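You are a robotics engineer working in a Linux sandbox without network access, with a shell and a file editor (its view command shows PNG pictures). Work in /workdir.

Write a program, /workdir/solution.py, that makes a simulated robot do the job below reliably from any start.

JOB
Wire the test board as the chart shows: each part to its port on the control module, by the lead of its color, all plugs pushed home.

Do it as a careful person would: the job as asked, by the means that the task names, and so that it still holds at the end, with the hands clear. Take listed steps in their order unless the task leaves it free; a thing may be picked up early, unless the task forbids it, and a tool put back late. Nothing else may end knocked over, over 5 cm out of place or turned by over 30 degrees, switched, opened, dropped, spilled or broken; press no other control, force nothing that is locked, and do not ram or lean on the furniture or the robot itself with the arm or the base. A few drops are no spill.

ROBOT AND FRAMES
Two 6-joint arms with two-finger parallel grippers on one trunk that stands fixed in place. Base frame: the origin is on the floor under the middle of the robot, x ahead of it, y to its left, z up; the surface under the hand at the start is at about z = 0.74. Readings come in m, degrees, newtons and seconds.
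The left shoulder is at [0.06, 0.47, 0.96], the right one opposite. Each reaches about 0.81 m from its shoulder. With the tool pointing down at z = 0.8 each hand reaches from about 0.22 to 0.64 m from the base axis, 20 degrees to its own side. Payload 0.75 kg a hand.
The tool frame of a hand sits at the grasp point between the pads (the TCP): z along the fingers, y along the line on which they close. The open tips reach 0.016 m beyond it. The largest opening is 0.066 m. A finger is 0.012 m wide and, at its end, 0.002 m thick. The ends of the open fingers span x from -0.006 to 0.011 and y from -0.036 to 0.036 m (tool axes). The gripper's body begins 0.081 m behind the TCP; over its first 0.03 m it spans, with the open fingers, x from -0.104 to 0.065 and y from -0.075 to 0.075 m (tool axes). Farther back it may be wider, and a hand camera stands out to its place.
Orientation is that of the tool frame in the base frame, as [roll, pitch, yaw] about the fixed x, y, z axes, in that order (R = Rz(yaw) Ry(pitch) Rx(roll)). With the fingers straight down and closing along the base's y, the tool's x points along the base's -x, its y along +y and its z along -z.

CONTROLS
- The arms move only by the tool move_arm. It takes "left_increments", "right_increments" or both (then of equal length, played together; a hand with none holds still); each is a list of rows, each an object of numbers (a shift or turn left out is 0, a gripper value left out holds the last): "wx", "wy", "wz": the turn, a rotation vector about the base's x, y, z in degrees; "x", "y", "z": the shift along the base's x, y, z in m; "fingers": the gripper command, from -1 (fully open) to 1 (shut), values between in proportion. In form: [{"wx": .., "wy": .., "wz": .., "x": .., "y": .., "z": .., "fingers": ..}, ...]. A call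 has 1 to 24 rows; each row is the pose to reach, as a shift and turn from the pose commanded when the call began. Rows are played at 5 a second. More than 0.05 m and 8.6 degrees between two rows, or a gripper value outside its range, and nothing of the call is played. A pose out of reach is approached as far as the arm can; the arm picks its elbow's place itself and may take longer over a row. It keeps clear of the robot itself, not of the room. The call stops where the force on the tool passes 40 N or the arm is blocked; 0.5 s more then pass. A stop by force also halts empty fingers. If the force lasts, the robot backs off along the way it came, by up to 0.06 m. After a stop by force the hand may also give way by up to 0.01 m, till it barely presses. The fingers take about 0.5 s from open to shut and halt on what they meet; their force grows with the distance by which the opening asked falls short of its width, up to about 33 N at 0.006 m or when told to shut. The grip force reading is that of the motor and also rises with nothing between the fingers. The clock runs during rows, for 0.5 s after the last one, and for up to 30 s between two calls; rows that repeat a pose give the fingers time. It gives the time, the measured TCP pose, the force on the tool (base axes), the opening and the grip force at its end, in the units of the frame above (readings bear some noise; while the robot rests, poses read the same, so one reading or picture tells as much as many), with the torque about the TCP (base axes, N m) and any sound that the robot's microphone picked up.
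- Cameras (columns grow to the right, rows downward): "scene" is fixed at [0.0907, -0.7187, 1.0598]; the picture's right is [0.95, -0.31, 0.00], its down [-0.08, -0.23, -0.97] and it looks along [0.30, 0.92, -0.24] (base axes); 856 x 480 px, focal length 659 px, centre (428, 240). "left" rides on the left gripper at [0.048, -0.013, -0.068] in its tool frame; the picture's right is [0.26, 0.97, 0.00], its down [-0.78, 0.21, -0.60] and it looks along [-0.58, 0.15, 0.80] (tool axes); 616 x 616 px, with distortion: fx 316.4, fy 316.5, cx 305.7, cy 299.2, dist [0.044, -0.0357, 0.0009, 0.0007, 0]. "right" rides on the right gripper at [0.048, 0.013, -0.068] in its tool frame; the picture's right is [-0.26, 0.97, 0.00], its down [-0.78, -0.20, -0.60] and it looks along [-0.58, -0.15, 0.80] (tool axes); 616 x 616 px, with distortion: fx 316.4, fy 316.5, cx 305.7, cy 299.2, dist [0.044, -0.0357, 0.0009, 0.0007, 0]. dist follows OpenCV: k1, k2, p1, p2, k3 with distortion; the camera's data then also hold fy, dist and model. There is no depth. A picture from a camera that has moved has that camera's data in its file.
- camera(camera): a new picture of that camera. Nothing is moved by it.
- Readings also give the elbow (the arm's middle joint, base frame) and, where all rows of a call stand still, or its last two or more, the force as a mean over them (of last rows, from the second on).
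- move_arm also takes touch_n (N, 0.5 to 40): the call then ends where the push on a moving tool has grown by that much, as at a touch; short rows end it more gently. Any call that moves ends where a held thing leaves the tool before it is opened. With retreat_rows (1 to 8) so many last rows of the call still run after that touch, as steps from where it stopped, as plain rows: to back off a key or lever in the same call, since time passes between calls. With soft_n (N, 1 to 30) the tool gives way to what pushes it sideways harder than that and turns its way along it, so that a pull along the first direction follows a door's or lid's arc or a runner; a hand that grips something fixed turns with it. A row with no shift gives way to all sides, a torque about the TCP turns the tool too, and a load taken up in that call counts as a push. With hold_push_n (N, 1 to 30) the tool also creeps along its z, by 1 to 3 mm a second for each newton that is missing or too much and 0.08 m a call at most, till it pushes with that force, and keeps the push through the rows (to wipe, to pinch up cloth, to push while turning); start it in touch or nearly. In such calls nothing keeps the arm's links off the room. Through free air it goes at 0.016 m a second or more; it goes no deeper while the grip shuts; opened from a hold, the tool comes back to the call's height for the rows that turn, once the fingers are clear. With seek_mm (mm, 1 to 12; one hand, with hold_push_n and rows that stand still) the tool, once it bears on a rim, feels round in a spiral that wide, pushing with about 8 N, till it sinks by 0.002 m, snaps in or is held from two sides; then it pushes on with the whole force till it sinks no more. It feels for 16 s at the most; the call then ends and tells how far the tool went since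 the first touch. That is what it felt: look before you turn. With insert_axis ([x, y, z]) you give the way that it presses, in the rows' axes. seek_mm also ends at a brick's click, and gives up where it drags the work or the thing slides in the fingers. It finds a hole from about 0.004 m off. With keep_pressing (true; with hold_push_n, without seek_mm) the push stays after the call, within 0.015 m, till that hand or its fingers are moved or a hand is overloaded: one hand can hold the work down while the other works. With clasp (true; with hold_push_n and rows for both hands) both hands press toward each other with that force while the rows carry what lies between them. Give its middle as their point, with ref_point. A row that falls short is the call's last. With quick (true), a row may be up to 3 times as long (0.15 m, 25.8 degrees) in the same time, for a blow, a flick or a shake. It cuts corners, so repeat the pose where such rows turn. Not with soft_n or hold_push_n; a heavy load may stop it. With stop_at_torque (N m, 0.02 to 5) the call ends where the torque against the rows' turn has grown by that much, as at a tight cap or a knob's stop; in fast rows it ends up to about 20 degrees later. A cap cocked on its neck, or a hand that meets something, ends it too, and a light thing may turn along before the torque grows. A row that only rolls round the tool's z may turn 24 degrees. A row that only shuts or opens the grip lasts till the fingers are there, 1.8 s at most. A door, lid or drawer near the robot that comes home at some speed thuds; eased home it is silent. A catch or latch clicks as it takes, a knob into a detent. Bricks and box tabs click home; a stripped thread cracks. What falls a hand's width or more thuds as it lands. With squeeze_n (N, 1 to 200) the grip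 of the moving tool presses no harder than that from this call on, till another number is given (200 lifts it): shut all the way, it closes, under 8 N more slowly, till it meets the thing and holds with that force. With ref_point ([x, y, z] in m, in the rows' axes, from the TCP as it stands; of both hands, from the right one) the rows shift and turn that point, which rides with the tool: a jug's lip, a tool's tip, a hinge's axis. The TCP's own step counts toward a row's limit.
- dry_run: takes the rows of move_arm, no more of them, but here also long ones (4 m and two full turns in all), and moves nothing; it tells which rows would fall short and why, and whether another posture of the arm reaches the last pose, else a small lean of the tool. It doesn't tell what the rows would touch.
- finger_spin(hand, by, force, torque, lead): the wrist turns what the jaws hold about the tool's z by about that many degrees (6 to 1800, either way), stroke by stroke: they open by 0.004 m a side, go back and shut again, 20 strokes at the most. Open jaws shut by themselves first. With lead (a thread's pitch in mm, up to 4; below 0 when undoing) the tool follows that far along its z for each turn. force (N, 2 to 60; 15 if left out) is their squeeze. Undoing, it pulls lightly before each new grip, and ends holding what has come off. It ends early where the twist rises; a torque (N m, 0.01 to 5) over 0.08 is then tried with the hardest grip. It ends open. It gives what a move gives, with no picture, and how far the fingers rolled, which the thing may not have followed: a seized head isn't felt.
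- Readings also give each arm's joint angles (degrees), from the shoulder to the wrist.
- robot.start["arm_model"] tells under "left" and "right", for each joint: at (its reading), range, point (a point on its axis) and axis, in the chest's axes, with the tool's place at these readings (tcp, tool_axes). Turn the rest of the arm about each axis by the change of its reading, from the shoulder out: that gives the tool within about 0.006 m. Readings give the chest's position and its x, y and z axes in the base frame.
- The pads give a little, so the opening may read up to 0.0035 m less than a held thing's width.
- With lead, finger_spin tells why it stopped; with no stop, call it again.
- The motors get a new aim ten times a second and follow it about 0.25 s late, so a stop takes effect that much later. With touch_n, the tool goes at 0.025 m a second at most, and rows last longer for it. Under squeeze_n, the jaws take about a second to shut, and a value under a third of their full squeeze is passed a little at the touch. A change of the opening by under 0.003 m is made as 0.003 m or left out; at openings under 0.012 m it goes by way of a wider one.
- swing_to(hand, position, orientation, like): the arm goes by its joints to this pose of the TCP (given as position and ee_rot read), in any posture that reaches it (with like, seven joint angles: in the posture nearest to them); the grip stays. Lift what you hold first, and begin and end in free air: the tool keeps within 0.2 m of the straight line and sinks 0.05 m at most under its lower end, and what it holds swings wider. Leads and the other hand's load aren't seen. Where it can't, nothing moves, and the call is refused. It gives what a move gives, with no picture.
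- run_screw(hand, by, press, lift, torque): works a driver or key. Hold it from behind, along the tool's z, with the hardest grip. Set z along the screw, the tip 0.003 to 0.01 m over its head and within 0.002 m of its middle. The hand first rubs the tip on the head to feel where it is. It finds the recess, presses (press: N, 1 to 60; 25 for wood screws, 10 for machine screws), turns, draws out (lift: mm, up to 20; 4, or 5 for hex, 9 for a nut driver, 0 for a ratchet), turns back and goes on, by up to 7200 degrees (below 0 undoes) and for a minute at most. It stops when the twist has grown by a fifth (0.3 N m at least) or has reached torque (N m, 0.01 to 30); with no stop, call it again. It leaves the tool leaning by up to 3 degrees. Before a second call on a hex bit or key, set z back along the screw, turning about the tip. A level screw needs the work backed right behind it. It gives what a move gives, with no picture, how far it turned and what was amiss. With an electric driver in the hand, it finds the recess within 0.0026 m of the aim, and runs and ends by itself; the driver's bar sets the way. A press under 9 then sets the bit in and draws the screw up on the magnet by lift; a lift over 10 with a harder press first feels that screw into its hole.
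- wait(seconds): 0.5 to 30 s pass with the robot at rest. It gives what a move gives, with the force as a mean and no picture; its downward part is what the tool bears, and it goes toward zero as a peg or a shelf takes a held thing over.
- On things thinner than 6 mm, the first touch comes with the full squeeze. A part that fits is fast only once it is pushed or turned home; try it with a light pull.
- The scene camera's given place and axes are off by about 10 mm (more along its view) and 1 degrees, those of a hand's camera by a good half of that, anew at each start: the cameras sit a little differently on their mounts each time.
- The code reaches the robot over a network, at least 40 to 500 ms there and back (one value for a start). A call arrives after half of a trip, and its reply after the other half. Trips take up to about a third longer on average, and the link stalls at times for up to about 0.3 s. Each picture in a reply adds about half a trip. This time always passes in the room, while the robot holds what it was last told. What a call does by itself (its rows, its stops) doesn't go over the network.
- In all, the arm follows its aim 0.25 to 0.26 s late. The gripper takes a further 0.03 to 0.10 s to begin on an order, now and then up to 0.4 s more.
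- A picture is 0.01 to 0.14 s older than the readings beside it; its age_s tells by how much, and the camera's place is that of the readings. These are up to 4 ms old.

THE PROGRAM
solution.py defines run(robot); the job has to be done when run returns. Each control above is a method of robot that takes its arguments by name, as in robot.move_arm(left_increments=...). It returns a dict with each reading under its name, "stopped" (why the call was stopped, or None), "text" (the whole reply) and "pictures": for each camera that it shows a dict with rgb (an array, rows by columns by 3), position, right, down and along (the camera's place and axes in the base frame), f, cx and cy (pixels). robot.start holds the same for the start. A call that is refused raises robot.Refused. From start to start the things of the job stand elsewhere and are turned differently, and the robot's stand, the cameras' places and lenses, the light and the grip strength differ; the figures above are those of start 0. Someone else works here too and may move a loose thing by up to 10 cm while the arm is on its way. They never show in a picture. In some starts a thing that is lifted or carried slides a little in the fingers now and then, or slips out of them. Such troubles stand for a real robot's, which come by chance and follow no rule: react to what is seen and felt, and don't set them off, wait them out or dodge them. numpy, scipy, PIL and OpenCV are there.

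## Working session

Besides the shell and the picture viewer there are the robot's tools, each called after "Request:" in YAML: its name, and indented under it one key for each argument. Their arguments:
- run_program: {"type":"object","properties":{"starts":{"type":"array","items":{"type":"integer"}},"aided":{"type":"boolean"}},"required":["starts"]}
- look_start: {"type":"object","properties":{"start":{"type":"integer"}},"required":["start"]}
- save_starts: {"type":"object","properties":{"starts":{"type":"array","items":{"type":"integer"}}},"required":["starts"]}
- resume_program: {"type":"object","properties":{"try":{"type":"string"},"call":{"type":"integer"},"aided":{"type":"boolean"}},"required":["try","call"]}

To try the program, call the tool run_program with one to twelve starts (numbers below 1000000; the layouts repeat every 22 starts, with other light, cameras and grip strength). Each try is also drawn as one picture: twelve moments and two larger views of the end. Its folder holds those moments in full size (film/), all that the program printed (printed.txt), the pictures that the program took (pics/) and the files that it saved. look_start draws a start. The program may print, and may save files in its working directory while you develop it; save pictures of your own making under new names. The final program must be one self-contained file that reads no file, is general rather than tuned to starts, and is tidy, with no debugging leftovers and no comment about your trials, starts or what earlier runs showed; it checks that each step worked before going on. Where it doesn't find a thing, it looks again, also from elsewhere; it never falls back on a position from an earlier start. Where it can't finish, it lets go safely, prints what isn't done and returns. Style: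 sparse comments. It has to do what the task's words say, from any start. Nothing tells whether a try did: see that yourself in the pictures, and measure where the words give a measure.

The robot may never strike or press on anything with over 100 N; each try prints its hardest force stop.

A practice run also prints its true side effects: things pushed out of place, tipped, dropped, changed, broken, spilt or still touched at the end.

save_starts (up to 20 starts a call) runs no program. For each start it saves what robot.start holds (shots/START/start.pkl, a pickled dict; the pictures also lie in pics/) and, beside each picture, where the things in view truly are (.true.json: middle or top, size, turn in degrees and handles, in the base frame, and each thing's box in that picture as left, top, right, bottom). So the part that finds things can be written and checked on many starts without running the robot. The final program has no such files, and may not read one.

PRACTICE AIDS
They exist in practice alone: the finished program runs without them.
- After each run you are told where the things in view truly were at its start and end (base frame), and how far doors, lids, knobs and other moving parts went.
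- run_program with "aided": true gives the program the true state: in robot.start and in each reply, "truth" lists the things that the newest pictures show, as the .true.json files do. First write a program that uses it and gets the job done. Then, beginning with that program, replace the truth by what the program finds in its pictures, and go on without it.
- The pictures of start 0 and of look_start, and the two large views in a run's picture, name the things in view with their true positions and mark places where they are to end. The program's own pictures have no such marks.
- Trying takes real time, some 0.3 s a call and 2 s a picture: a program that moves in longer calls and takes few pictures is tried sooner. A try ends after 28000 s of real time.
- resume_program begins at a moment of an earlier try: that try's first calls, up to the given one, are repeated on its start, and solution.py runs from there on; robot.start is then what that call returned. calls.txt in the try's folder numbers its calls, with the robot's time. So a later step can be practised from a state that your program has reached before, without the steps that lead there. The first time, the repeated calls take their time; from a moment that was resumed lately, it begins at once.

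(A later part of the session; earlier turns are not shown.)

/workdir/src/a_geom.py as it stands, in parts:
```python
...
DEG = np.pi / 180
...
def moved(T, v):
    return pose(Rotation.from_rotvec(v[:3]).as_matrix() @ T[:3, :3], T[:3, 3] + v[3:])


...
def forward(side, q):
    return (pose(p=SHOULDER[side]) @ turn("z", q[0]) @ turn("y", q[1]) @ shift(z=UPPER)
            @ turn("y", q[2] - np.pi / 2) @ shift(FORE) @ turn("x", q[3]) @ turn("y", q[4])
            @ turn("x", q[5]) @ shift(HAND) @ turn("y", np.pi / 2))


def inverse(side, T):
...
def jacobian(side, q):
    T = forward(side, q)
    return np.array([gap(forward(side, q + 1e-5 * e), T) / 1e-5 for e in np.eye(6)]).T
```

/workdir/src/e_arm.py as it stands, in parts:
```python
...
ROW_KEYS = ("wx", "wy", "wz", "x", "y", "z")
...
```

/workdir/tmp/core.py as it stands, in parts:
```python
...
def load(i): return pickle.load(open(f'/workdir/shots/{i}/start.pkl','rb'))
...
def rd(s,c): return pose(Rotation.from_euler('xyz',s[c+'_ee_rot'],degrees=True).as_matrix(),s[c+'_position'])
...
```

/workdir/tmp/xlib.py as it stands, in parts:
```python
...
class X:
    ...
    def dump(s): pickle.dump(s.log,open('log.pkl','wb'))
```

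```bash
cd /workdir; cat src/f_room.py src/g_plan.py tmp/hooks.py tmp/build.sh tmp/tr.py tmp/logv.py tmp/core.py
```

```text
# ---------------------------------------------------------------- where the board and the arms truly are

class Survey:
    """Kalman filter over the joint offsets of both arms and the board's place and heading."""

    def __init__(self, arms):
        self.arms = arms
        self.state = np.r_[np.zeros(12), 0.5, 0.1, TABLE + SOCKET_HEIGHT, 0]
        joints = np.array([0.8, 1, 1.2, 3.5, 2.5, 3.5]) * DEG
        self.cov = np.diag(np.r_[joints, joints, 0.3, 0.3, 0.005, 10 * DEG] ** 2)

    @property
    def board(self):
        return flat(*self.state[12:])

    @property
    def table(self):
        return self.state[14] - SOCKET_HEIGHT

    def socket(self, name):
        return self.board @ shift(y=SOCKETS[name] * MM)

    def add(self, arm, view, fit):
        """Learn from a fit of the board, unless it contradicts what is known."""
        mine = np.arange(6) + 6 * self.arms.index(arm)
        cov = self.cov.copy()
        cov[mine, mine] += (0.08 * DEG) ** 2
        noise = (np.linalg.inv(fit.info + np.diag([10.0] * 3 + [100.0] * 3))
                 + np.diag([0.35 * DEG] * 3 + [1.2 * MM] * 3) ** 2)

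        def miss(x):
            seen = arm.mount @ inv(forward(arm.side, arm.read + x[mine])) @ flat(*x[12:])
            return untwist(inv(fit.T @ fit.to_pivot) @ seen @ fit.to_pivot)

        x = self.state
        for _ in range(3):
            e = miss(x)
            H = np.array([miss(x + 1e-6 * d) - e for d in np.eye(len(x))]).T / 1e-6
            surprise = e + H @ (self.state - x)
            S = H @ cov @ H.T + noise
            gain = cov @ H.T @ np.linalg.inv(S)
            x = self.state - gain @ surprise
        if surprise @ np.linalg.solve(S, surprise) > 60:
            return False
        self.state, self.cov = x, cov - gain @ H @ cov
        for i, each in enumerate(self.arms):
            each.offsets = x[6 * i:6 * i + 6]
        view.T = arm.tool @ inv(arm.mount)
        return True

    def fit_board(self, arm, view, taken=(), radius=12):
        """The board's fit near where it is expected; None if too little of it is seen."""
        prior, image, model = inv(view.T) @ self.board, board_image(view), board_model(taken)
        start = slide_edges(view, slopes(view, image), model(prior), prior, radius, 3)
        loose = radius / 12
        fit = Fit(view, image, model, prior, loose * np.array([0.8 * DEG] * 3 + [3 * MM] * 3), (6, 4, 3, 2), 1.0,
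                  start, apply(inv(prior), arm.mount[:3, 3]))
        return fit if fit.share > 0.55 and fit.count > 50 else None


def white_gains(view, fit):
    """Colour gains that make the board's labels a neutral 200."""
    X = np.array([[x, y + s, PLATE_TOP] for y in SOCKETS.values() if abs(y) > MODULE
                  for x in range(-24, -5, 2) for s in range(-25, 26, 2)]) * MM
    u = view.pixels(apply(fit.T, X))
    colours = nearest(view.rgb, u[view.sees(u) & ~behind(inv(fit.T)[:3, 3], X, BOARD_BODIES)])
    if len(colours) < 60:
        return None
    grey = colours.mean(1)
    return 200 / np.median(colours[grey >= np.percentile(grey, 55)], 0)

# ---------------------------------------------------------------- which hand can do what

PAD = np.array([3.7, 0, 11.5]) * MM
HAND_POINTS = np.array([[x, s * y, z] for s in (1, -1) for x, y, z in (
    (-8, 28, -8), (14, 28, -8), (-22, 45, -46), (22, 45, -46), (-28, 75, -81), (28, 75, -81),
    (-104, 30, -81), (66, 34, -57))]) * MM
OBSTACLES = np.r_[BOARD_BODIES, np.array([[[27, PLATE_ENDS[0], -38], [120, PLATE_ENDS[1], 30]],
                                          [[125, -500, -38], [400, 500, 300]],
                                          [[-35, 430, -38], [120, 700, 95]]]) * MM]
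SOCKET_TILTS = range(10, 41, 5)
TABLE_TILTS = range(-20, 41, 5)


def grasp(tilt):
    """The tool in a plug's frame. A strongly tilted hand is for far sockets and grips farther back."""
    back = np.interp(tilt, (25, 40), (15.5, 19.5))
    return shift(-back * MM, 0, 0.5 * MM) @ tilted(tilt * DEG) @ pose(p=-PAD)


class Planner:
    def __init__(self, survey):
        self.survey = survey

    def clearance(self, T):
        """Millimetres between the hand at this pose and what stands on the bench."""
        X = apply(inv(self.survey.board) @ T, HAND_POINTS)
        outside = np.maximum(OBSTACLES[:, :1] - X, X - OBSTACLES[:, 1:]).max(2)
        return float(min(outside.min(), X[:, 2].min() + SOCKET_HEIGHT) / MM)

    def ease(self, arm, T):
        """How comfortably the arm takes this pose; below 0 it doesn't."""
        from_shoulder = norm((T[:3, 3] - SHOULDER[arm.side])[:2])
        return min(arm.margin(inverse(arm.side, T)), self.clearance(T), (from_shoulder - 0.2) / MM, 8.0)

    def ease_at_plug(self, arm, plug, tilt):
        return min(self.ease(arm, shift(z=z) @ plug @ grasp(tilt)) for z in (0, 0.05))

    def ways_in(self, name):
        """The arms and tilts that serve a socket, with how well they do."""
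        socket = self.survey.socket(name)
        ways = {(arm, tilt): min(self.ease(arm, socket @ shift(x, 0, z) @ grasp(tilt))
                                 for x, z in ((0, 0), (-0.035, 0.035)))
                for arm in self.survey.arms for tilt in SOCKET_TILTS}
        enough = min(5.0, max(ways.values()) - 0.8)
        return {way: ease - 0.05 * abs(way[1] - 20) for way, ease in ways.items() if ease >= enough}

    def lean(self, arm, socket, in_plug):
        """A slight skew of the plug that brings a far socket within the arm's reach."""
        side = 1 if arm.side == "left" else -1
        for angle in np.arange(0, 4.1, 0.5) * DEG:
            skew = turn("z", -side * angle) @ turn("x", -side * angle)
            if arm.margin(inverse(arm.side, socket @ skew @ in_plug)) > 1.5:
                break
        return skew

    def grasps(self, plug, name):
        """Arms and tilts for taking up a plug, the best first, and whether each goes straight into the socket."""
        ways = self.ways_in(name)
        inserting = {arm for arm, _ in ways}
        options = []
        for arm, tilt in itertools.product(self.survey.arms, TABLE_TILTS):
            ease = self.ease_at_plug(arm, plug, tilt)
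            if ease > 1:
                direct = (arm, tilt) in ways
                worth = 40 + ways[arm, tilt] if direct else 15 * (arm in inserting) - 0.1 * abs(tilt - 15)
                options.append((worth + min(ease, 5), arm, tilt, direct))
        return [option[1:] for option in sorted(options, key=lambda option: -option[0])]

    def spot(self, plug, anchor, room, turns, worth):
        """A free place on the table near a plug, within its lead's reach of the anchor, by `worth`."""
        middle, board = apply(plug, MIDDLE), self.survey.board
        farthest = 1.0 if anchor is None else max(0.3, norm((middle - anchor)[:2]) - 0.01)
        spots = []
        for x, y, change in itertools.product(np.arange(-0.26, -0.064, 0.015), np.arange(-0.29, 0.33, 0.015), turns):
            place = apply(board, [x, y, 0.008 - SOCKET_HEIGHT])
            way = norm((place - middle)[:2])
            if place[0] < 0.26 or way > 0.26 or (anchor is not None and norm((place - anchor)[:2]) > farthest):
                continue
            spot = lying(place, heading(plug) + change * DEG)
            free = room[tuple(Map.cell(apply(spot, [[0.005, 0, 0], [-0.014, 0, 0], [-0.035, 0, 0]])).T)].min()
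            spots.append((0.5 * min(free, 28) - 40 * way - 0.03 * abs(change), spot))
        best, best_worth = None, -np.inf
        for value, spot in sorted(spots, key=lambda s: -s[0]):
            if value < best_worth:
                break
            value += worth(spot)
            if value > best_worth:
                best, best_worth = spot, value
        return best

# ---- development hooks
import pickle as _pk, traceback as _tb
np.set_printoptions(suppress=True,precision=1,linewidth=200,floatmode='maxprec')
LOG=[]; U=np.array([57.3,57.3,57.3,1e3,1e3,1e3]); _JOB=[]; _OUT=[]
def note(*a): _OUT.append(' '.join(map(str,a)))
def show(P):
    m=apply(P,MIDDLE)*1e3; e=Rotation.from_matrix(P[:3,:3]).as_euler('xyz',degrees=True)
    return '(%.0f %.0f %.0f | r%.0f p%.0f h%.0f)'%(*m,*e)
class Spy:
    def __init__(s,robot): s.r=robot; s.start=robot.start; s.Refused=robot.Refused; s.n=0; s.np=0
    def __getattr__(s,name):
        def call(**kw):
            r=getattr(s.r,name)(**kw); s.n+=1
            e={k:v for k,v in r.items() if k!='pictures'}
            if name=='camera':
                p=dict(r['pictures'][kw['camera']]); p['png']=cv2.imencode('.jpg',p.pop('rgb'),[1,97,cv2.IMWRITE_JPEG_SAMPLING_FACTOR,cv2.IMWRITE_JPEG_SAMPLING_FACTOR_444])[1]; e['pic']=p
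                if _JOB and kw['camera']!='scene':
                    j=_JOB[0]; a=j.arms[kw['camera']]
                    e['ctx']=dict(state=j.survey.state.copy(),mount=a.mount,gains=a.gains,opening=a.opening,seated=dict(j.seated),nominal=a.nominal,side=a.side,caller=[f.name for f in _tb.extract_stack()[-6:-1]])
                note(f'      [call {s.n} pic {s.np} {kw["camera"]}]'); s.np+=1
            else:
                extra=[l for l in r['text'].split('\n') if l.startswith(('heard','stopped')) or 'reach' in l or 'since' in l or 'left the' in l]
                if extra: note(f'      [call {s.n}]',' | '.join(x[:150] for x in extra))
            LOG.append((name,kw,e)); return r
        return call
_init=Job.__init__
def _new(s,robot): _init(s,robot); _JOB[:]=[s]
Job.__init__=_new
_run=run
def run(robot):
    spy=Spy(robot)
    try: _run(spy)
    except Exception: note(_tb.format_exc()); print(_tb.format_exc())
    finally:
        _pk.dump(LOG,open('log.pkl','wb')); open('trace.txt','w').write('\n'.join(_OUT)+'\n')
        print(' ; '.join(l for l in _OUT if l.startswith('FAILED'))[:600])
#!/bin/bash
# usage: build.sh [extra.py]  (dev build)   |   build.sh final
cd /workdir
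if [ "$1" = final ]; then cat src/[a-y]_*.py | grep -v '#D$' > solution.py; else cat src/[a-y]_*.py "$@" tmp/hooks.py > solution.py; fi
python3 -m py_compile solution.py
import sys,re,glob
# usage: tr.py run from_call to_call
f=glob.glob(f'/workdir/runs/{sys.argv[1]}/trace.txt')[0]; a,b=int(sys.argv[2]),int(sys.argv[3]); n=0; pic=''
for l in open(f):
    l=l.rstrip(); m=re.match(r'\s+\[call (\d+)( pic (\d+) (\w))?',l)
    if m: n=int(m[1])
    if m and m[2]: pic=f'{n}/p{m[3]}{m[4]}'; continue
    if a<=n<=b:
        l=re.sub(r'array\(|\)\)$|\s+(?=[,\]])','',l); l=re.sub(r'\s+',' ',l); l=l.replace('the force on the tool passed its limit','LIMIT').replace(' tool went since the first touch',' went').replace('; the commanded pose','|')
        l=re.sub(r'\(the readings.*','',l); l=re.sub(r'\|[^|]*(measured|lies|is now).*','',l) if 'call' in l else l
        if l.endswith('[]'): continue
        print(pic,l[:170]); pic=''
import sys,pickle,cv2,numpy as np
# usage: logv.py run n cols scale idx...
run=sys.argv[1]; cols=int(sys.argv[2]); sc=float(sys.argv[3]); idx=[int(a) for a in sys.argv[4:]]
import glob
L=pickle.load(open(glob.glob(f'/workdir/runs/{run}*/log.pkl')[0],'rb'))
P=[e['pic'] for n,k,e in L if n=='camera']
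ims=[]
for i in idx:
    im=cv2.imdecode(P[i]['png'],1)[...,::-1].copy()
    if im.shape[:2]!=(616,616): im=cv2.resize(im,(616,345)); im=np.vstack([im,np.zeros((271,616,3),np.uint8)])
    im=cv2.resize(im,None,fx=sc,fy=sc,interpolation=cv2.INTER_AREA); cv2.putText(im,str(i),(5,20),0,.7,(0,0,255),2); ims.append(im)
ims+= [np.zeros_like(ims[0])]*(-len(ims)%cols)
cv2.imwrite('/workdir/tmp/v.png',np.vstack([np.hstack(ims[i:i+cols]) for i in range(0,len(ims),cols)]))
import glob as _g
for _f in sorted(_g.glob('/workdir/src/[a-y]_*.py')): exec(compile(open(_f).read(),_f,'exec'))
import pickle,json,time
np.set_printoptions(suppress=True,precision=2,linewidth=200)
def load(i): return pickle.load(open(f'/workdir/shots/{i}/start.pkl','rb'))
def save(n,im): cv2.imwrite(n,np.clip(im,0,255).astype(np.uint8)[...,::-1] if im.ndim==3 else im)
def rd(s,c): return pose(Rotation.from_euler('xyz',s[c+'_ee_rot'],degrees=True).as_matrix(),s[c+'_position'])
def draw(im,view,f):
    u=project_edges(view,f.edges,f.T)[0]
    for q,g in zip(u,f.good): cv2.circle(im,tuple(np.round(q).astype(int)),1,(0,255,0) if g else (255,0,255),-1)
def u8(view,k=1.3): return np.clip(view.rgb*k,0,255).astype(np.uint8)
def grid(ims,n):
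    ims=list(ims)+[np.zeros_like(ims[0])]*(-len(ims)%n)
    return np.vstack([np.hstack(ims[i:i+n]) for i in range(0,len(ims),n)])
class Replay:
    def __init__(s,st): s.start=load(st); s.pic=None
    def camera(s,camera): return {'pictures':{camera:s.pic}}
def views008(st,idx=None):
    L=pickle.load(open(f'/workdir/runs/008_start{st}/log.pkl','rb')); R=Replay(st); x,M,G=pickle.load(open('/workdir/tmp/keep.pkl','rb'))[st]
    arms=[Arm(R,'left'),Arm(R,'right')]; S=Survey(arms); S.state=x.copy(); S.cov*=.01; S.cov[12:,12:]*=1e-4
    for k,a in enumerate(arms): a.mount=M[k]; a.offsets=x[6*k:6*k+6]
    for i in (idx or range(25)):
        c,p,m,truth,slack=L[i]; a=arms[c=='right']; a.take(m); R.pic=p; a.gains=G[c]; v=a.look(); f=S.fit_board(a,v)
        if f: S.add(a,v,f)
        yield i,a,v,S,truth
```

```bash
cd /workdir; cat src/h_job.py
```

```text
# ---------------------------------------------------------------- the job

WIRING = {"red": ("heater", "port 3"), "blue": ("inlet valve", "port 1"), "yellow": ("door switch", "port 5"),
          "green": ("wash motor", "port 2"), "white": ("sensor", "port 4")}
PARKED = {"left": stance(0.33, 0.45, 1.0, 0, 0), "right": stance(0.33, -0.42, 1.0, 0, 0)}
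BOARD_VIEWS = {"left": [(0.42, 0.14, 0.90, 0, 45), (0.40, 0.05, 0.87, 45, 10), (0.38, 0.28, 0.88, -40, 20),
                        (0.38, 0.22, 0.92, 0, 35), (0.44, 0.10, 0.93, 0, 30)],
               "right": [(0.42, -0.02, 0.90, 0, 45), (0.38, -0.10, 0.87, -40, 15), (0.36, -0.05, 0.87, 60, 30),
                         (0.38, -0.10, 0.92, 0, 35), (0.44, -0.06, 0.93, 0, 30)]}
LOOKOUTS = [("left", 0.30, 0.30), ("left", 0.43, 0.30), ("right", 0.30, -0.10), ("right", 0.42, -0.14),
            ("left", 0.36, 0.12), ("right", 0.34, -0.02), ("left", 0.36, 0.44), ("right", 0.36, -0.27),
            ("left", 0.23, 0.15), ("right", 0.23, -0.20), ("left", 0.47, 0.20)]
HIGH = 0.87
PLUG_WIDTHS, SIDE_WIDTHS = (0.0158, 0.0185), (0.0135, 0.0158)
AROUND_PLUG, CAGE = 0.030, 0.023


class Failed(Exception):
    """A step did not work; the plug is looked for and tried again."""


class Job:
    def __init__(self, robot):
        self.arms = {side: Arm(robot, side) for side in ("left", "right")}
        self.survey = Survey(list(self.arms.values()))
        self.planner = Planner(self.survey)
        self.start_views = {side: View(robot.start["pictures"][side]) for side in self.arms}
        self.parked, self.seated = set(), {}
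        self.last_seen = {colour: [] for colour in WIRING}
        self.clutter = {colour: np.zeros(Map.SIZE, bool) for colour in WIRING}
        self.failures = 0

    # ------------------------------------------------------------ arms

    def park(self, arm):
        for _ in range(3):
            if arm not in self.parked and not arm.travel(PARKED[arm.side], HIGH, FULL_OPENING):
                self.parked.add(arm)

    def use(self, arm):
        for other in self.arms.values():
            if other is not arm:
                self.park(other)
        self.parked.discard(arm)

    def let_go(self, arm):
        arm.grip(AROUND_PLUG - 0.003)
        arm.slide(shift(z=0.05) @ arm.tool, 0.02)

    # ------------------------------------------------------------ looking

    def calibrate(self):
        for side, arm in self.arms.items():
            view = self.start_views[side]
            for place in BOARD_VIEWS[side]:
                fit = find_mount(view, arm.nominal, arm.opening)
                note("mount", side, round(fit.share, 2), untwist(inv(arm.nominal) @ fit.T) * U)  #D
                if fit.share > 0.7:
                    arm.mount = fit.T
                    break
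                self.use(arm)
                arm.travel(stance(*place), HIGH, FULL_OPENING)
                view = arm.look()
                view.blocked[:] = 0
            self.use(arm)
            good = 0
            for place in BOARD_VIEWS[side] * 2:
                arm.travel(stance(*place), HIGH, FULL_OPENING)
                view = arm.look()
                fit = self.survey.fit_board(arm, view, radius=24) if good else search_board(view, arm.mount[:3, 3])
                if fit and self.survey.add(arm, view, fit):
                    gains = None if good else white_gains(view, fit)
                    arm.gains = arm.gains if gains is None else gains
                    good += 1
                if good == 3:
                    break
            if not good:
                raise Failed("the board was not found")
        note("board", self.survey.state[12:] * [1e3, 1e3, 1e3, 57.3], self.survey.state[:12] / DEG)  #D

    def fit_board(self, arm, view, radius=12):
        """The board's fit, with the leads in front of it left out."""
        view = copy.copy(view)
        leads = np.any([coloured(view, colour) for colour in ("red", "green", "blue")], 0)
        view.blocked = view.blocked | cv2.dilate(leads.astype(np.uint8), disc(3))
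        return self.survey.fit_board(arm, view, self.seated, radius)

    def see(self, arm):
        view = arm.look()
        fit = self.fit_board(arm, view)
        return view, fit if fit and self.survey.add(arm, view, fit) else None

    def look_out(self, lookout, colours):
        """Loose plugs of these colours as seen from above, by colour."""
        side, x, y = lookout
        arm = self.arms[side]
        self.use(arm)
        arm.travel(stance(x + 0.035, y, 0.975, 0, -10), HIGH, FULL_OPENING)
        view, _ = self.see(arm)
        board, table = inv(view.T) @ self.survey.board, self.survey.table
        fixed = [np.array([[-2, -450, -38], [450, 450, 40]]) * MM]
        fixed += [(BODY + [[-2, SOCKETS[s] - 2, -2], [2, SOCKETS[s] + 2, 2]]) * MM for s in self.seated]
        free = ~np.any([view.hull(apply(board, corners(box))) for box in fixed], 0)
        labels = view.hull(apply(board, corners([[PLATE_FRONT, PLATE_ENDS[0], -27], [0, PLATE_ENDS[1], -26]]) * MM), 2)
        visible = Map.of(view, (view.blocked == 0).astype(np.uint8), table) > 0
        found = {}
        for colour in WIRING:
            mask = coloured(view, colour) & free & ~((labels > 0) & (colour == "white"))
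            self.clutter[colour][visible] = Map.of(view, mask.astype(np.uint8), table + 0.005)[visible] > 0
            if colour in colours:
                plugs = [view.T @ fit.T for fit in find_plugs(view, colour, table, mask)]
                found[colour] = [P for P in plugs if norm((P[:3, 3] - view.T[:3, 3])[:2]) < 0.3]
                note(" ", lookout, colour, [show(P) for P in found[colour]])  #D
        return found

    def scan(self, wanted, hints=()):
        """Look from one place after another until so many loose plugs of each colour are found."""
        def distance(lookout):
            return min(np.hypot(2 * (lookout[1] - 0.03 - hint[0]), lookout[2] - hint[1]) for hint in hints)

        found = {colour: [] for colour in wanted}
        for lookout in sorted(LOOKOUTS, key=distance) if len(hints) else LOOKOUTS:
            missing = [colour for colour in wanted if len(found[colour]) < wanted[colour]]
            if not missing:
                break
            for colour, plugs in self.look_out(lookout, missing).items():
                for P in plugs:
                    if all(norm(apply(P, MIDDLE) - apply(Q, MIDDLE)) > 0.025 for Q in found[colour]):
                        found[colour].append(P)
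        return found

    def refit(self, arm, colour, plug, radius):
        view = arm.look()
        images = plug_images(view, colour)
        fit = plug_near(view, images, slopes(view, images), apply(plug, MIDDLE), self.survey.table,
                        heading(plug) + np.arange(-18, 19, 6) * DEG, radius)
        note("  refit", round(fit.share, 2), is_plug(fit), show(view.T @ fit.T), gap(view.T @ fit.T, plug)[3:] / MM)  #D
        return view.T @ fit.T if is_plug(fit) else None

    def in_hand(self, arm, view, colour, held):
        """The plug's pose in the tool's frame; as before if the picture doesn't show it."""
        if arm.opening < SIDE_WIDTHS[0]:
            raise Failed("the plug slipped out")
        fit = held_plug(view, colour, arm.mount @ held)
        note("  in hand", fit and (round(fit.share, 2), [fit.share_of(k) for k in range(3)], untwist(inv(held) @ inv(arm.mount) @ fit.T) * U))  #D
        return inv(arm.mount) @ fit.T if fit else held

    # ------------------------------------------------------------ handling

    def level(self, plug):
        """A plug's pose without its roll, and no lower than the table lets it lie."""
        middle = apply(plug, MIDDLE)
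        middle[2] = max(middle[2], self.survey.table + 0.008)
        pitch = np.clip(-np.arcsin(plug[2, 0]), -15 * DEG, 15 * DEG)
        return flat(*middle, heading(plug)) @ turn("y", pitch * (abs(pitch) > 5 * DEG)) @ pose(p=-MIDDLE)

    def settle(self, arm, target, tolerance, tries=3):
        for _ in range(tries):
            arm.slide(target, 0.008)
            miss = gap(arm.tool, target)[3:]
            note("   miss", miss / MM)  #D
            if norm(miss) < tolerance:
                break
        return norm(miss)

    def pick(self, arm, colour, plug, tilt):
        """Shut the fingers on a plug. Gives its pose in the tool's frame."""
        self.use(arm)
        arm.travel(shift(z=0.045) @ self.level(plug) @ grasp(tilt), 0.85, AROUND_PLUG)
        plug = self.refit(arm, colour, plug, 0.012)
        if plug is None:
            raise Failed("the plug was not where it had been seen")
        arm.slide(shift(z=0.018) @ self.level(plug) @ grasp(tilt), 0.012)
        closer = self.refit(arm, colour, plug, 0.005)
        return self.shut_on(arm, self.level(plug if closer is None else closer), tilt)

    def shut_on(self, arm, plug, tilt):
        if self.settle(arm, plug @ grasp(tilt), 0.003, 2) > 0.007:
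            raise Failed("the fingers did not get down to the plug")
        arm.grip(0)
        note("  grip", arm.opening)  #D
        if not SIDE_WIDTHS[0] < arm.opening < PLUG_WIDTHS[1]:
            raise Failed("the fingers did not close on the plug alone")
        return inv(grasp(tilt))

    def room(self, colour):
        """Distance to the nearest other lead, in mm, over the map."""
        others = np.any([mask for other, mask in self.clutter.items() if other != colour], 0)
        return cv2.distanceTransform((~others).astype(np.uint8), cv2.DIST_L2, 3)

    def spot(self, arm, colour, held, turns, worth):
        def total(spot):
            ease = min(self.planner.ease(arm, shift(z=z) @ spot @ inv(held)) for z in (0, 0.05))
            return 3 * min(ease - 3, 0) + worth(spot)

        anchors = [apply(self.survey.socket(s), [BOOT_END * MM, 0, 0]) for s in WIRING[colour] if s in self.seated]
        spot = self.planner.spot(arm.tool @ held, anchors[0] if anchors else None, self.room(colour), turns, total)
        if spot is None:
            raise Failed("there was no place to lay the plug down")
        note("  spot", show(spot), round(total(spot), 1))  #D
        self.last_seen[colour] = [spot]
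        return spot

    def carry(self, arm, plug, held):
        arm.travel(plug @ inv(held), self.survey.table + 0.085, step=0.022)
        if arm.opening < SIDE_WIDTHS[0]:
            raise Failed("the plug slipped out")

    def lay_down(self, arm, spot, held):
        self.carry(arm, shift(z=0.012) @ spot, held)
        self.settle(arm, shift(z=0.001) @ spot @ inv(held), 0.003, 2)

    def roll_over(self, arm, colour, held, way):
        """Tip a plug that lies on its side past its edge and let it down."""
        def tipped(spot, angle):
            return shift(z=0.002 + 0.016 * angle / 60) @ spot @ about(MIDDLE, turn("x", way * angle * DEG))

        spot = self.spot(arm, colour, held, (-20, 0, 20), lambda spot: 2 * min(
            min(self.planner.ease(arm, tipped(spot, angle) @ inv(held)) for angle in (30, 60)) - 3, 0))
        self.carry(arm, tipped(spot, 0) @ shift(z=0.02), held)
        arm.slide(tipped(spot, 60) @ inv(held), 0.01)
        arm.grip(0.04)
        arm.slide(shift(z=0.05) @ arm.tool, 0.02)

    def hand_over(self, arm, colour, held, name):
        """Lay the plug where the hand that serves its socket gets at it."""
        ways = self.planner.ways_in(name)
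        taker = max(ways, key=ways.get)[0]
        tilts = sorted(tilt for each, tilt in ways if each is taker)

        def worth(spot):
            return 2 * min(0, max(min(self.planner.ease_at_plug(taker, spot @ about(MIDDLE, turn("z", a * DEG)), tilt)
                                      for a in (-20, 20)) for tilt in {tilts[0], tilts[-1]}) - 6)

        self.lay_down(arm, self.spot(arm, colour, held, (-20, 0, 20), worth), held)
        self.let_go(arm)

    def regrasp(self, arm, colour, held, name):
        """Rest the plug on the table between the loosened fingers and take it at the tilt that its socket needs."""
        ways = self.planner.ways_in(name)
        tilt = max((way for way in ways if way[0] is arm), key=ways.get)[1]
        ahead = -heading(arm.tool @ held) / DEG
        spot = self.spot(arm, colour, held, ahead * np.array([0, 0.25, 0.5, 0.75, 1]),
                         lambda spot: 3 * min(self.planner.ease_at_plug(arm, spot, tilt) - 3, 0))
        self.lay_down(arm, spot, held)
        arm.grip(CAGE)
        spot = self.level(arm.tool @ held)
        arm.slide(spot @ grasp(tilt), 0.01)
        seen = held_plug(arm.look(), colour, arm.mount @ inv(arm.tool) @ spot)
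        if seen:
            spot = self.level(arm.tool @ inv(arm.mount) @ seen.T)
        return self.shut_on(arm, spot, tilt)

    def suits(self, arm, held, name):
        """Whether the plug sits in the fingers so that it can be pushed home."""
        pad = apply(inv(held), PAD) / MM
        ease = self.planner.ease(arm, self.survey.socket(name) @ inv(held))
        note("  suits", pad, round(ease, 1))  #D
        return -24 < pad[0] < -10 and -5 < pad[2] < 6 and ease > min(2.0, max(self.planner.ways_in(name).values()) - 2)

    def lift(self, arm, colour, held):
        arm.slide(shift(z=0.04) @ arm.tool, 0.015)
        return self.in_hand(arm, arm.look(), colour, held)

    def locate(self, arm, colour, held, name, socket):
        """The plug in the fingers and its socket, both from one picture."""
        view = arm.look()
        held = self.in_hand(arm, view, colour, held)
        outline = np.r_[corners(BODY), corners(NOSE), corners([[-50, -4, -4], [-28, 4, 4]])] * MM
        view.blocked |= view.hull(apply(arm.mount @ held, outline), 3)
        fit = self.fit_board(arm, view)
        if fit and socket is None:
            self.survey.add(arm, view, fit)
        slot = fit.share_of(list(SOCKETS).index(name)) if fit else (0, 0)
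        if fit and (socket is None or slot[0] >= 10):
            socket = view.T @ fit.T @ shift(y=SOCKETS[name] * MM)
        elif socket is None:
            socket = self.survey.socket(name)
        note("  board", fit and (fit.count, round(fit.share, 2), slot), "plug", untwist(inv(socket) @ arm.tool @ held) * U)  #D
        return held, socket

    def insert(self, arm, colour, held, name):
        """Tells whether the held plug went home, and how it sits in the fingers now."""
        def goal(out):
            skew = self.planner.lean(arm, socket, inv(held))
            return socket @ shift((NOSE[1, 0] - out) * MM) @ skew @ shift(-NOSE[1, 0] * MM)

        socket = self.survey.socket(name)
        self.carry(arm, goal(36), held)
        socket = None
        for out in (26, 19, 13):
            held, socket = self.locate(arm, colour, held, name, socket)
            if out == 26 and not self.suits(arm, held, name):
                return False, held
            arm.slide(goal(out) @ inv(held), 0.004)
        for _ in range(3):
            miss = gap(arm.tool @ held, goal(13))[3:]
            note("   miss", miss / MM, "q2", round(arm.read[1] / DEG, 1))  #D
            if norm(miss[1:]) < 0.0015:
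                break
            arm.slide(goal(13) @ inv(held), 0.004)
        still = [np.zeros(6)] * 3
        snapped = arm.press(socket[:3, 0], still, seek_mm=4)
        for _ in range(3):
            if snapped:
                return True, held
            held, _ = self.locate(arm, colour, held, name, socket)
            nose = apply(inv(socket) @ arm.tool @ held, [NOSE[1, 0] * MM, 0, 0])
            if nose[0] < 0.002 or norm(nose[1:]) > 0.003:
                break
            arm.slide(goal(NOSE[1, 0] - nose[0] / MM) @ inv(held), 0.004)
            snapped = arm.press(socket[:3, 0], still * 4)
        if not snapped:
            arm.slide(pose(p=-0.025 * socket[:3, 0]) @ arm.tool, 0.005)
        return snapped, held

    def check(self, arm, colour, name):
        """How far the plug stands out of its socket, in mm; None if it isn't seen there."""
        view, fit = self.see(arm)
        socket = (fit.T if fit else inv(view.T) @ self.survey.board) @ shift(y=SOCKETS[name] * MM)
        plug = seated_plug(view, colour, socket)
        note("  check", name, bool(fit), plug and (round(plug.share, 2), plug.count, untwist(inv(socket) @ plug.T) * U))  #D
        return -(inv(socket) @ plug.T)[0, 3] / MM if plug else None

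    def plug_in(self, colour, name, plug):
        """One step toward the socket for a loose plug. Tells whether it is in."""
        options = self.planner.grasps(self.level(plug), name)
        if not options:
            raise Failed("the plug lies out of reach")
        arm, tilt, direct = options[self.failures // 2 % len(options)]
        note(" take", colour, show(plug), arm.side, tilt, direct)  #D
        try:
            held = self.pick(arm, colour, plug, tilt)
            if arm.opening < PLUG_WIDTHS[0]:
                self.rolls += 1
                self.roll_over(arm, colour, held, 1 if (self.rolls % 2 == 1) == (np.sin(heading(plug)) < 0) else -1)
                return False
            held = self.lift(arm, colour, held)
            if all(each is not arm for each, _ in self.planner.ways_in(name)):
                self.hand_over(arm, colour, held, name)
                return False
            for attempt in range(4):
                if attempt == 2 or not self.suits(arm, held, name):
                    held = self.lift(arm, colour, self.regrasp(arm, colour, held, name))
                    if arm.opening < PLUG_WIDTHS[0]:
                        break
                snapped, held = self.insert(arm, colour, held, name)
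                if snapped:
                    self.let_go(arm)
                    self.seated[name] = colour
                    self.check(arm, colour, name)
                    return True
            self.lay_down(arm, self.spot(arm, colour, held, (0,), lambda spot: 0), held)
            raise Failed("the plug did not go in")
        except Failed:
            self.let_go(arm)
            raise

    def wire(self, colour):
        self.failures = self.rolls = 0
        for _ in range(12):
            open_ends = sorted((s for s in WIRING[colour] if s not in self.seated), key=SOCKETS.get)
            if not open_ends:
                return
            hints = [P[:2, 3] for P in self.last_seen[colour]]
            if len(open_ends) == 2:
                name = WIRING[colour][0]
                hints = sorted(hints, key=lambda p: p[1])[-1:] if name == open_ends[1] else sorted(hints, key=lambda p: p[1])[:1]
                wanted = 1 if name == open_ends[1] else -1
                plugs = self.scan({colour: 1}, hints)[colour]
                if len(plugs) == 1 and np.sin(heading(plugs[0])) * wanted < 0:
                    plugs = self.scan({colour: 2}, hints)[colour]
                plugs = sorted(plugs, key=lambda P: -wanted * P[1, 3])
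            else:
                name = open_ends[0]
                plugs = self.scan({colour: 1}, hints)[colour]
            if not plugs:
                return
            try:
                if self.plug_in(colour, name, plugs[0]):
                    note("SEATED", colour, name, round(self.arms["left"].reply["t"]), round(self.arms["right"].reply["t"]))  #D
                    self.failures = self.rolls = 0
                    self.last_seen[colour] = sorted(self.last_seen[colour], key=lambda P: norm((P - plugs[0])[:2, 3]))[1:]
            except Failed as why:
                note("FAILED", colour, name, why)  #D
                self.failures += 1

    def work(self):
        self.calibrate()
        self.last_seen = self.scan({colour: 2 for colour in WIRING})
        order = sorted(WIRING, key=lambda c: -np.mean([P[0, 3] for P in self.last_seen[c]] or [0]))
        for colour in order * 2:
            self.wire(colour)


def run(robot):
    job = Job(robot)
    try:
        job.work()
    except (Failed, robot.Refused) as why:
        print("Stopped:", why)
    for arm in job.arms.values():
        job.park(arm)
    missing = [f"{colour} to {name}" for colour, names in WIRING.items() for name in names if name not in job.seated]
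    print("Not done: " + ", ".join(missing) if missing else "All ten plugs are home.")
```

View /workdir/start0/pics/000_scene.png

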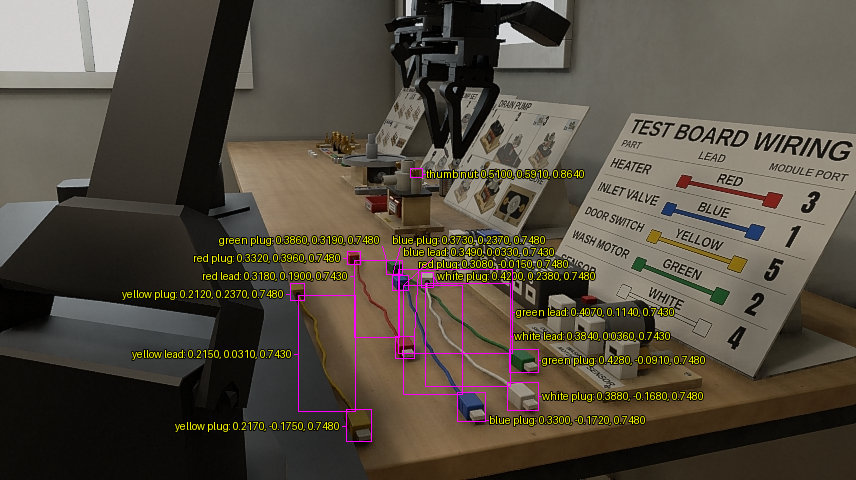

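```bash
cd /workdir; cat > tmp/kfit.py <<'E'
exec(open('/workdir/tmp/core.py').read())
import sys
rows={'left':[], 'right':[]}
for run in ('010_start0','010_start8'):
    L=pickle.load(open(f'/workdir/runs/{run}/log.pkl','rb'))
    for side in rows:
        prev=None
        for n,k,e in L:
            if n!='move_arm': continue
            T=rd(e,side); q=inverse(side,T); J=jacobian(side,q)
            tau=J.T@np.r_[e[side+'_ft_torque'],e[side+'_ft_force']]
            key=side+'_increments'
            if key in k:
                r=k[key][-1]; v=np.array([r.get(a,0) for a in ROW_KEYS]); v[:3]*=DEG
                plain=not e['stopped'] and 'hold_push_n' not in k and 'reach' not in e['text']
                if prev is not None and plain and np.abs(v[3:]).max()<0.03 and np.abs(v[:3]).max()<.2:
                    qc0=prev[1]-prev[2]/np.array([150,80,80,80,80,30])*0
                    dq=inverse(side,moved(forward(side,qc0),v))-qc0
                    rows[side].append(np.r_[dq-(q-prev[1]),tau-prev[2]])
            prev=(T,q,tau)
for side,R in rows.items():
    R=np.array(R); print(side,len(R))
    for j in range(6):
        x,y=R[:,j],R[:,6+j]; ok=np.abs(x)<4*DEG
        k=(x[ok]@y[ok])/(x[ok]@x[ok]); k2=(y[ok]@y[ok])/(x[ok]@y[ok])
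        print(j,'K',round(k,1),round(k2,1),'sd x deg',round(x[ok].std()/DEG,2),'corr',round(np.corrcoef(x[ok],y[ok])[0,1],2))
E
python3 tmp/kfit.py; python3 - <<'E'
import pickle
L=pickle.load(open('/workdir/runs/010_start8/log.pkl','rb'))
k=0
for i,(n,kw,e) in enumerate(L):
    if n=='move_arm' and 'seek_mm' in kw:
        print(i+1,e['text'][:1800]); print(L[i+1][2]['text'][:900]); k+=1
        if k==1: break
E
```

```text
left 317
0 K -17.7 -1488.3 sd x deg 0.18 corr -0.11
1 K -104.6 -286.0 sd x deg 0.63 corr -0.6
2 K -160.7 -285.5 sd x deg 0.47 corr -0.75
3 K -6.8 -153.9 sd x deg 0.41 corr -0.21
4 K -0.9 -22298.6 sd x deg 0.39 corr -0.01
5 K -0.5 -91.3 sd x deg 0.47 corr -0.08
right 112
0 K -21.4 -1559.3 sd x deg 0.16 corr -0.13
1 K -62.1 -507.9 sd x deg 0.58 corr -0.36
2 K -187.2 -296.7 sd x deg 0.45 corr -0.78
3 K -9.0 -113.5 sd x deg 0.34 corr -0.28
4 K 13.1 1545.8 sd x deg 0.38 corr 0.05
5 K -2.7 -22.1 sd x deg 0.47 corr -0.36
43 t: 83.7
left_position: [0.5383, 0.2188, 0.7904]
left_ee_rot: [175.6, 8.9, 174.4]
left_ft_force: [3.7, -3.1, 4.4]
left_mean force: [-15.72, 7.07, 4.96]
left_ft_torque: [0.08, 0.21, -0.01]
left_opening: 0.0168
left_finger_force: 32.6
left_joint angles: [30.5, 45.1, 0.0, 73.3, -9.3, 55.8, 30.1]
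left_elbow: [0.2788, 0.341, 1.13]
right_position: [0.3386, -0.4173, 1.0071]
right_ee_rot: [179.2, 2.4, 175.0]
right_ft_force: [1.4, -0.5, 0.9]
right_mean force: [1.77, 0.35, 0.02]
right_ft_torque: [0.01, 0.12, 0.0]
right_opening: 0.066
right_finger_force: 0.1
right_joint angles: [10.6, -14.9, 0.0, 116.1, 0.2, 76.3, 15.4]
right_elbow: [0.0411, -0.4739, 1.2651]
left joints allow a turn about the tool's z of: [200.0, -140.0]
the left tool went since the first touch: [0.0112, 0.0006, 0.0001]
chest position: [-0.0001, -0.0, 0.96]
chest axes: [[1.0, -0.0001, 0.0002], [0.0001, 1.0, 0.0], [-0.0002, 0.0, 1.0]]
heard: snap
stops so far: 1, the hardest at 40 N
stopped in row 3 (left hand): the force on the tool passed its limit at 40 N (the readings are from after the stop); the commanded pose is now the measured one
t: 85.2
left_position: [0.5384, 0.2187, 0.79]
left_ee_rot: [175.6, 9.0, 174.5]
left_ft_force: [2.9, -1.4, -0.4]
left_mean force: [4.0, -2.45, 0.6]
left_ft_torque: [0.0, 0.08, 0.03]
left_opening: 0.0267
left_finger_force: 0.0
left_joint angles: [30.6, 45.0, 0.0, 73.4, -9.4, 55.6, 30.3]
left_elbow: [0.2788, 0.341, 1.13]
right_position: [0.3386, -0.4173, 1.007]
right_ee_rot: [179.2, 2.4, 175.0]
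right_ft_force: [1.0, 0.0, 0.2]
right_mean force: [0.8, 0.13, 0.83]
right_ft_torque: [0.0, 0.12, -0.04]
right_opening: 0.066
right_finger_force: 0.0
right_joint angles: [10.6, -14.9, 0.0, 116.1, 0.2, 76.3, 15.4]
right_elbow: [0.0411, -0.4739, 1.2651]
left joints allow a turn about the tool's z of: [200.0, -140.0]
chest position: [0.0, -0.0, 0.96]
chest axes: [[1.0, 0.0, 0.0], [0.0, 1.0, 0.0], [0.0, 0.0, 1.0]]
stops so far: 1, the hardest at 40 N
```

```bash
cd /workdir; head -50 runs/010_start8/calls.txt | tail -12 | cut -c1-200; cp solution.py tmp/solution_010.py; cat > solution.py <<'E'
import pickle, numpy as np
KEYS=("wx","wy","wz","x","y","z")
def run(robot):
    log=[(np.zeros(6),{k:v for k,v in robot.start.items() if k!='pictures'})]
    cur=np.zeros(6)
    def go(v):
        nonlocal cur
        v=np.array(v,float); d=v-cur
        row=dict(zip(KEYS,map(float,np.r_[d[:3],d[3:]/1000])))
        half={k:x/2 for k,x in row.items()}
        r=robot.move_arm(left_increments=[half,row,row,row,row])
        cur=v; log.append((v,{k:x for k,x in r.items() if k!='pictures'}))
        if r['stopped']: print(v,r['stopped'][:100]); cur=np.zeros(6)
    try:
        for x in (0,4,8,12,16,20,16,12,8,4,0): go([0,0,0,x,0,0])
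        for z in (-4,-8,-4,0,4,8,4,0): go([0,0,0,4,0,z])
        for y in (-4,-8,-12,-6,0,6,12,6,0): go([0,0,0,4,y,0])
        for a in (2,4,2,0,-2,0): go([0,a,0,4,0,0])
        for a in (2,4,0,-2,-4,0): go([a,0,0,4,0,0])
        for a in (3,0,-3,0): go([0,0,a,4,0,0])
    finally:
        pickle.dump(log,open('stiff.pkl','wb'))
E
```

```text
39 75.8 s camera
40 77.3 s move_arm
41 78.3 s move_arm
42 79.3 s move_arm
43 83.7 s move_arm
44 85.2 s move_arm
45 86.6 s move_arm
46 86.7 s camera
47 90.2 s move_arm
48 92.8 s move_arm
49 92.8 s camera
50 97.4 s move_arm
```

Request:
resume_program:
  try: "010_start8"
  call: 43
  aided: true

```text
start 8: the program ran to its end; ended at 153 s after 44 calls; force stops 2, the hardest at 40 N; side effects: blue lead a is still touched; picture: runs/011_start8/film.png
truly, at the start (base frame, m): yellow lead middle [0.277, 0.068, 0.743]; yellow plug middle [0.262, 0.274, 0.748], turned 4.0 degrees; yellow plug middle [0.292, -0.137, 0.748], turned -176.0 degrees; red lead middle [0.404, 0.159, 0.743]; red plug middle [0.412, 0.364, 0.748], turned -2.0 degrees; red plug middle [0.396, -0.047, 0.748], turned 178.0 degrees; white lead middle [0.361, 0.021, 0.743]; white plug middle [0.37, 0.226, 0.748], turned -2.0 degrees; white plug middle [0.352, -0.185, 0.748], turned 178.0 degrees; blue lead middle [0.492, 0.1, 0.743]; blue plug middle [0.494, 0.306, 0.748], turned 0.0 degrees; blue plug middle [0.491, -0.106, 0.748], turned 180.0 degrees; green lead middle [0.462, -0.001, 0.743]; green plug middle [0.458, 0.205, 0.748], turned 1.0 degrees; green plug middle [0.467, -0.207, 0.748], turned -179.0 degrees; scaled impeller middle [0.545, 0.45, 0.752], turned -70.0 degrees
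truly, at the end (base frame, m): yellow lead middle [0.277, 0.068, 0.743]; yellow plug middle [0.262, 0.274, 0.748], turned 4.0 degrees; yellow plug middle [0.292, -0.137, 0.748], turned -176.0 degrees; red lead middle [0.404, 0.159, 0.743]; red plug middle [0.412, 0.364, 0.748], turned -2.0 degrees; red plug middle [0.396, -0.047, 0.748], turned 178.0 degrees; white lead middle [0.361, 0.021, 0.743]; white plug middle [0.37, 0.226, 0.748], turned -2.0 degrees; white plug middle [0.352, -0.185, 0.748], turned 178.0 degrees; blue lead middle [0.459, 0.09, 0.753]; blue plug middle [0.541, 0.215, 0.78], turned -90.0 degrees; blue plug middle [0.494, -0.103, 0.748], turned -167.0 degrees; green lead middle [0.462, -0.001, 0.743]; green plug middle [0.458, 0.205, 0.748], turned 1.0 degrees; green plug middle [0.467, -0.207, 0.748], turned -179.0 degrees; scaled impeller middle [0.545, 0.45, 0.752], turned -70.0 degrees
[ 0.  0.  0. 20.  0.  0.] stopped in row 3 (left hand): the force on the tool passed its limit at 40 N (the readings are from
```

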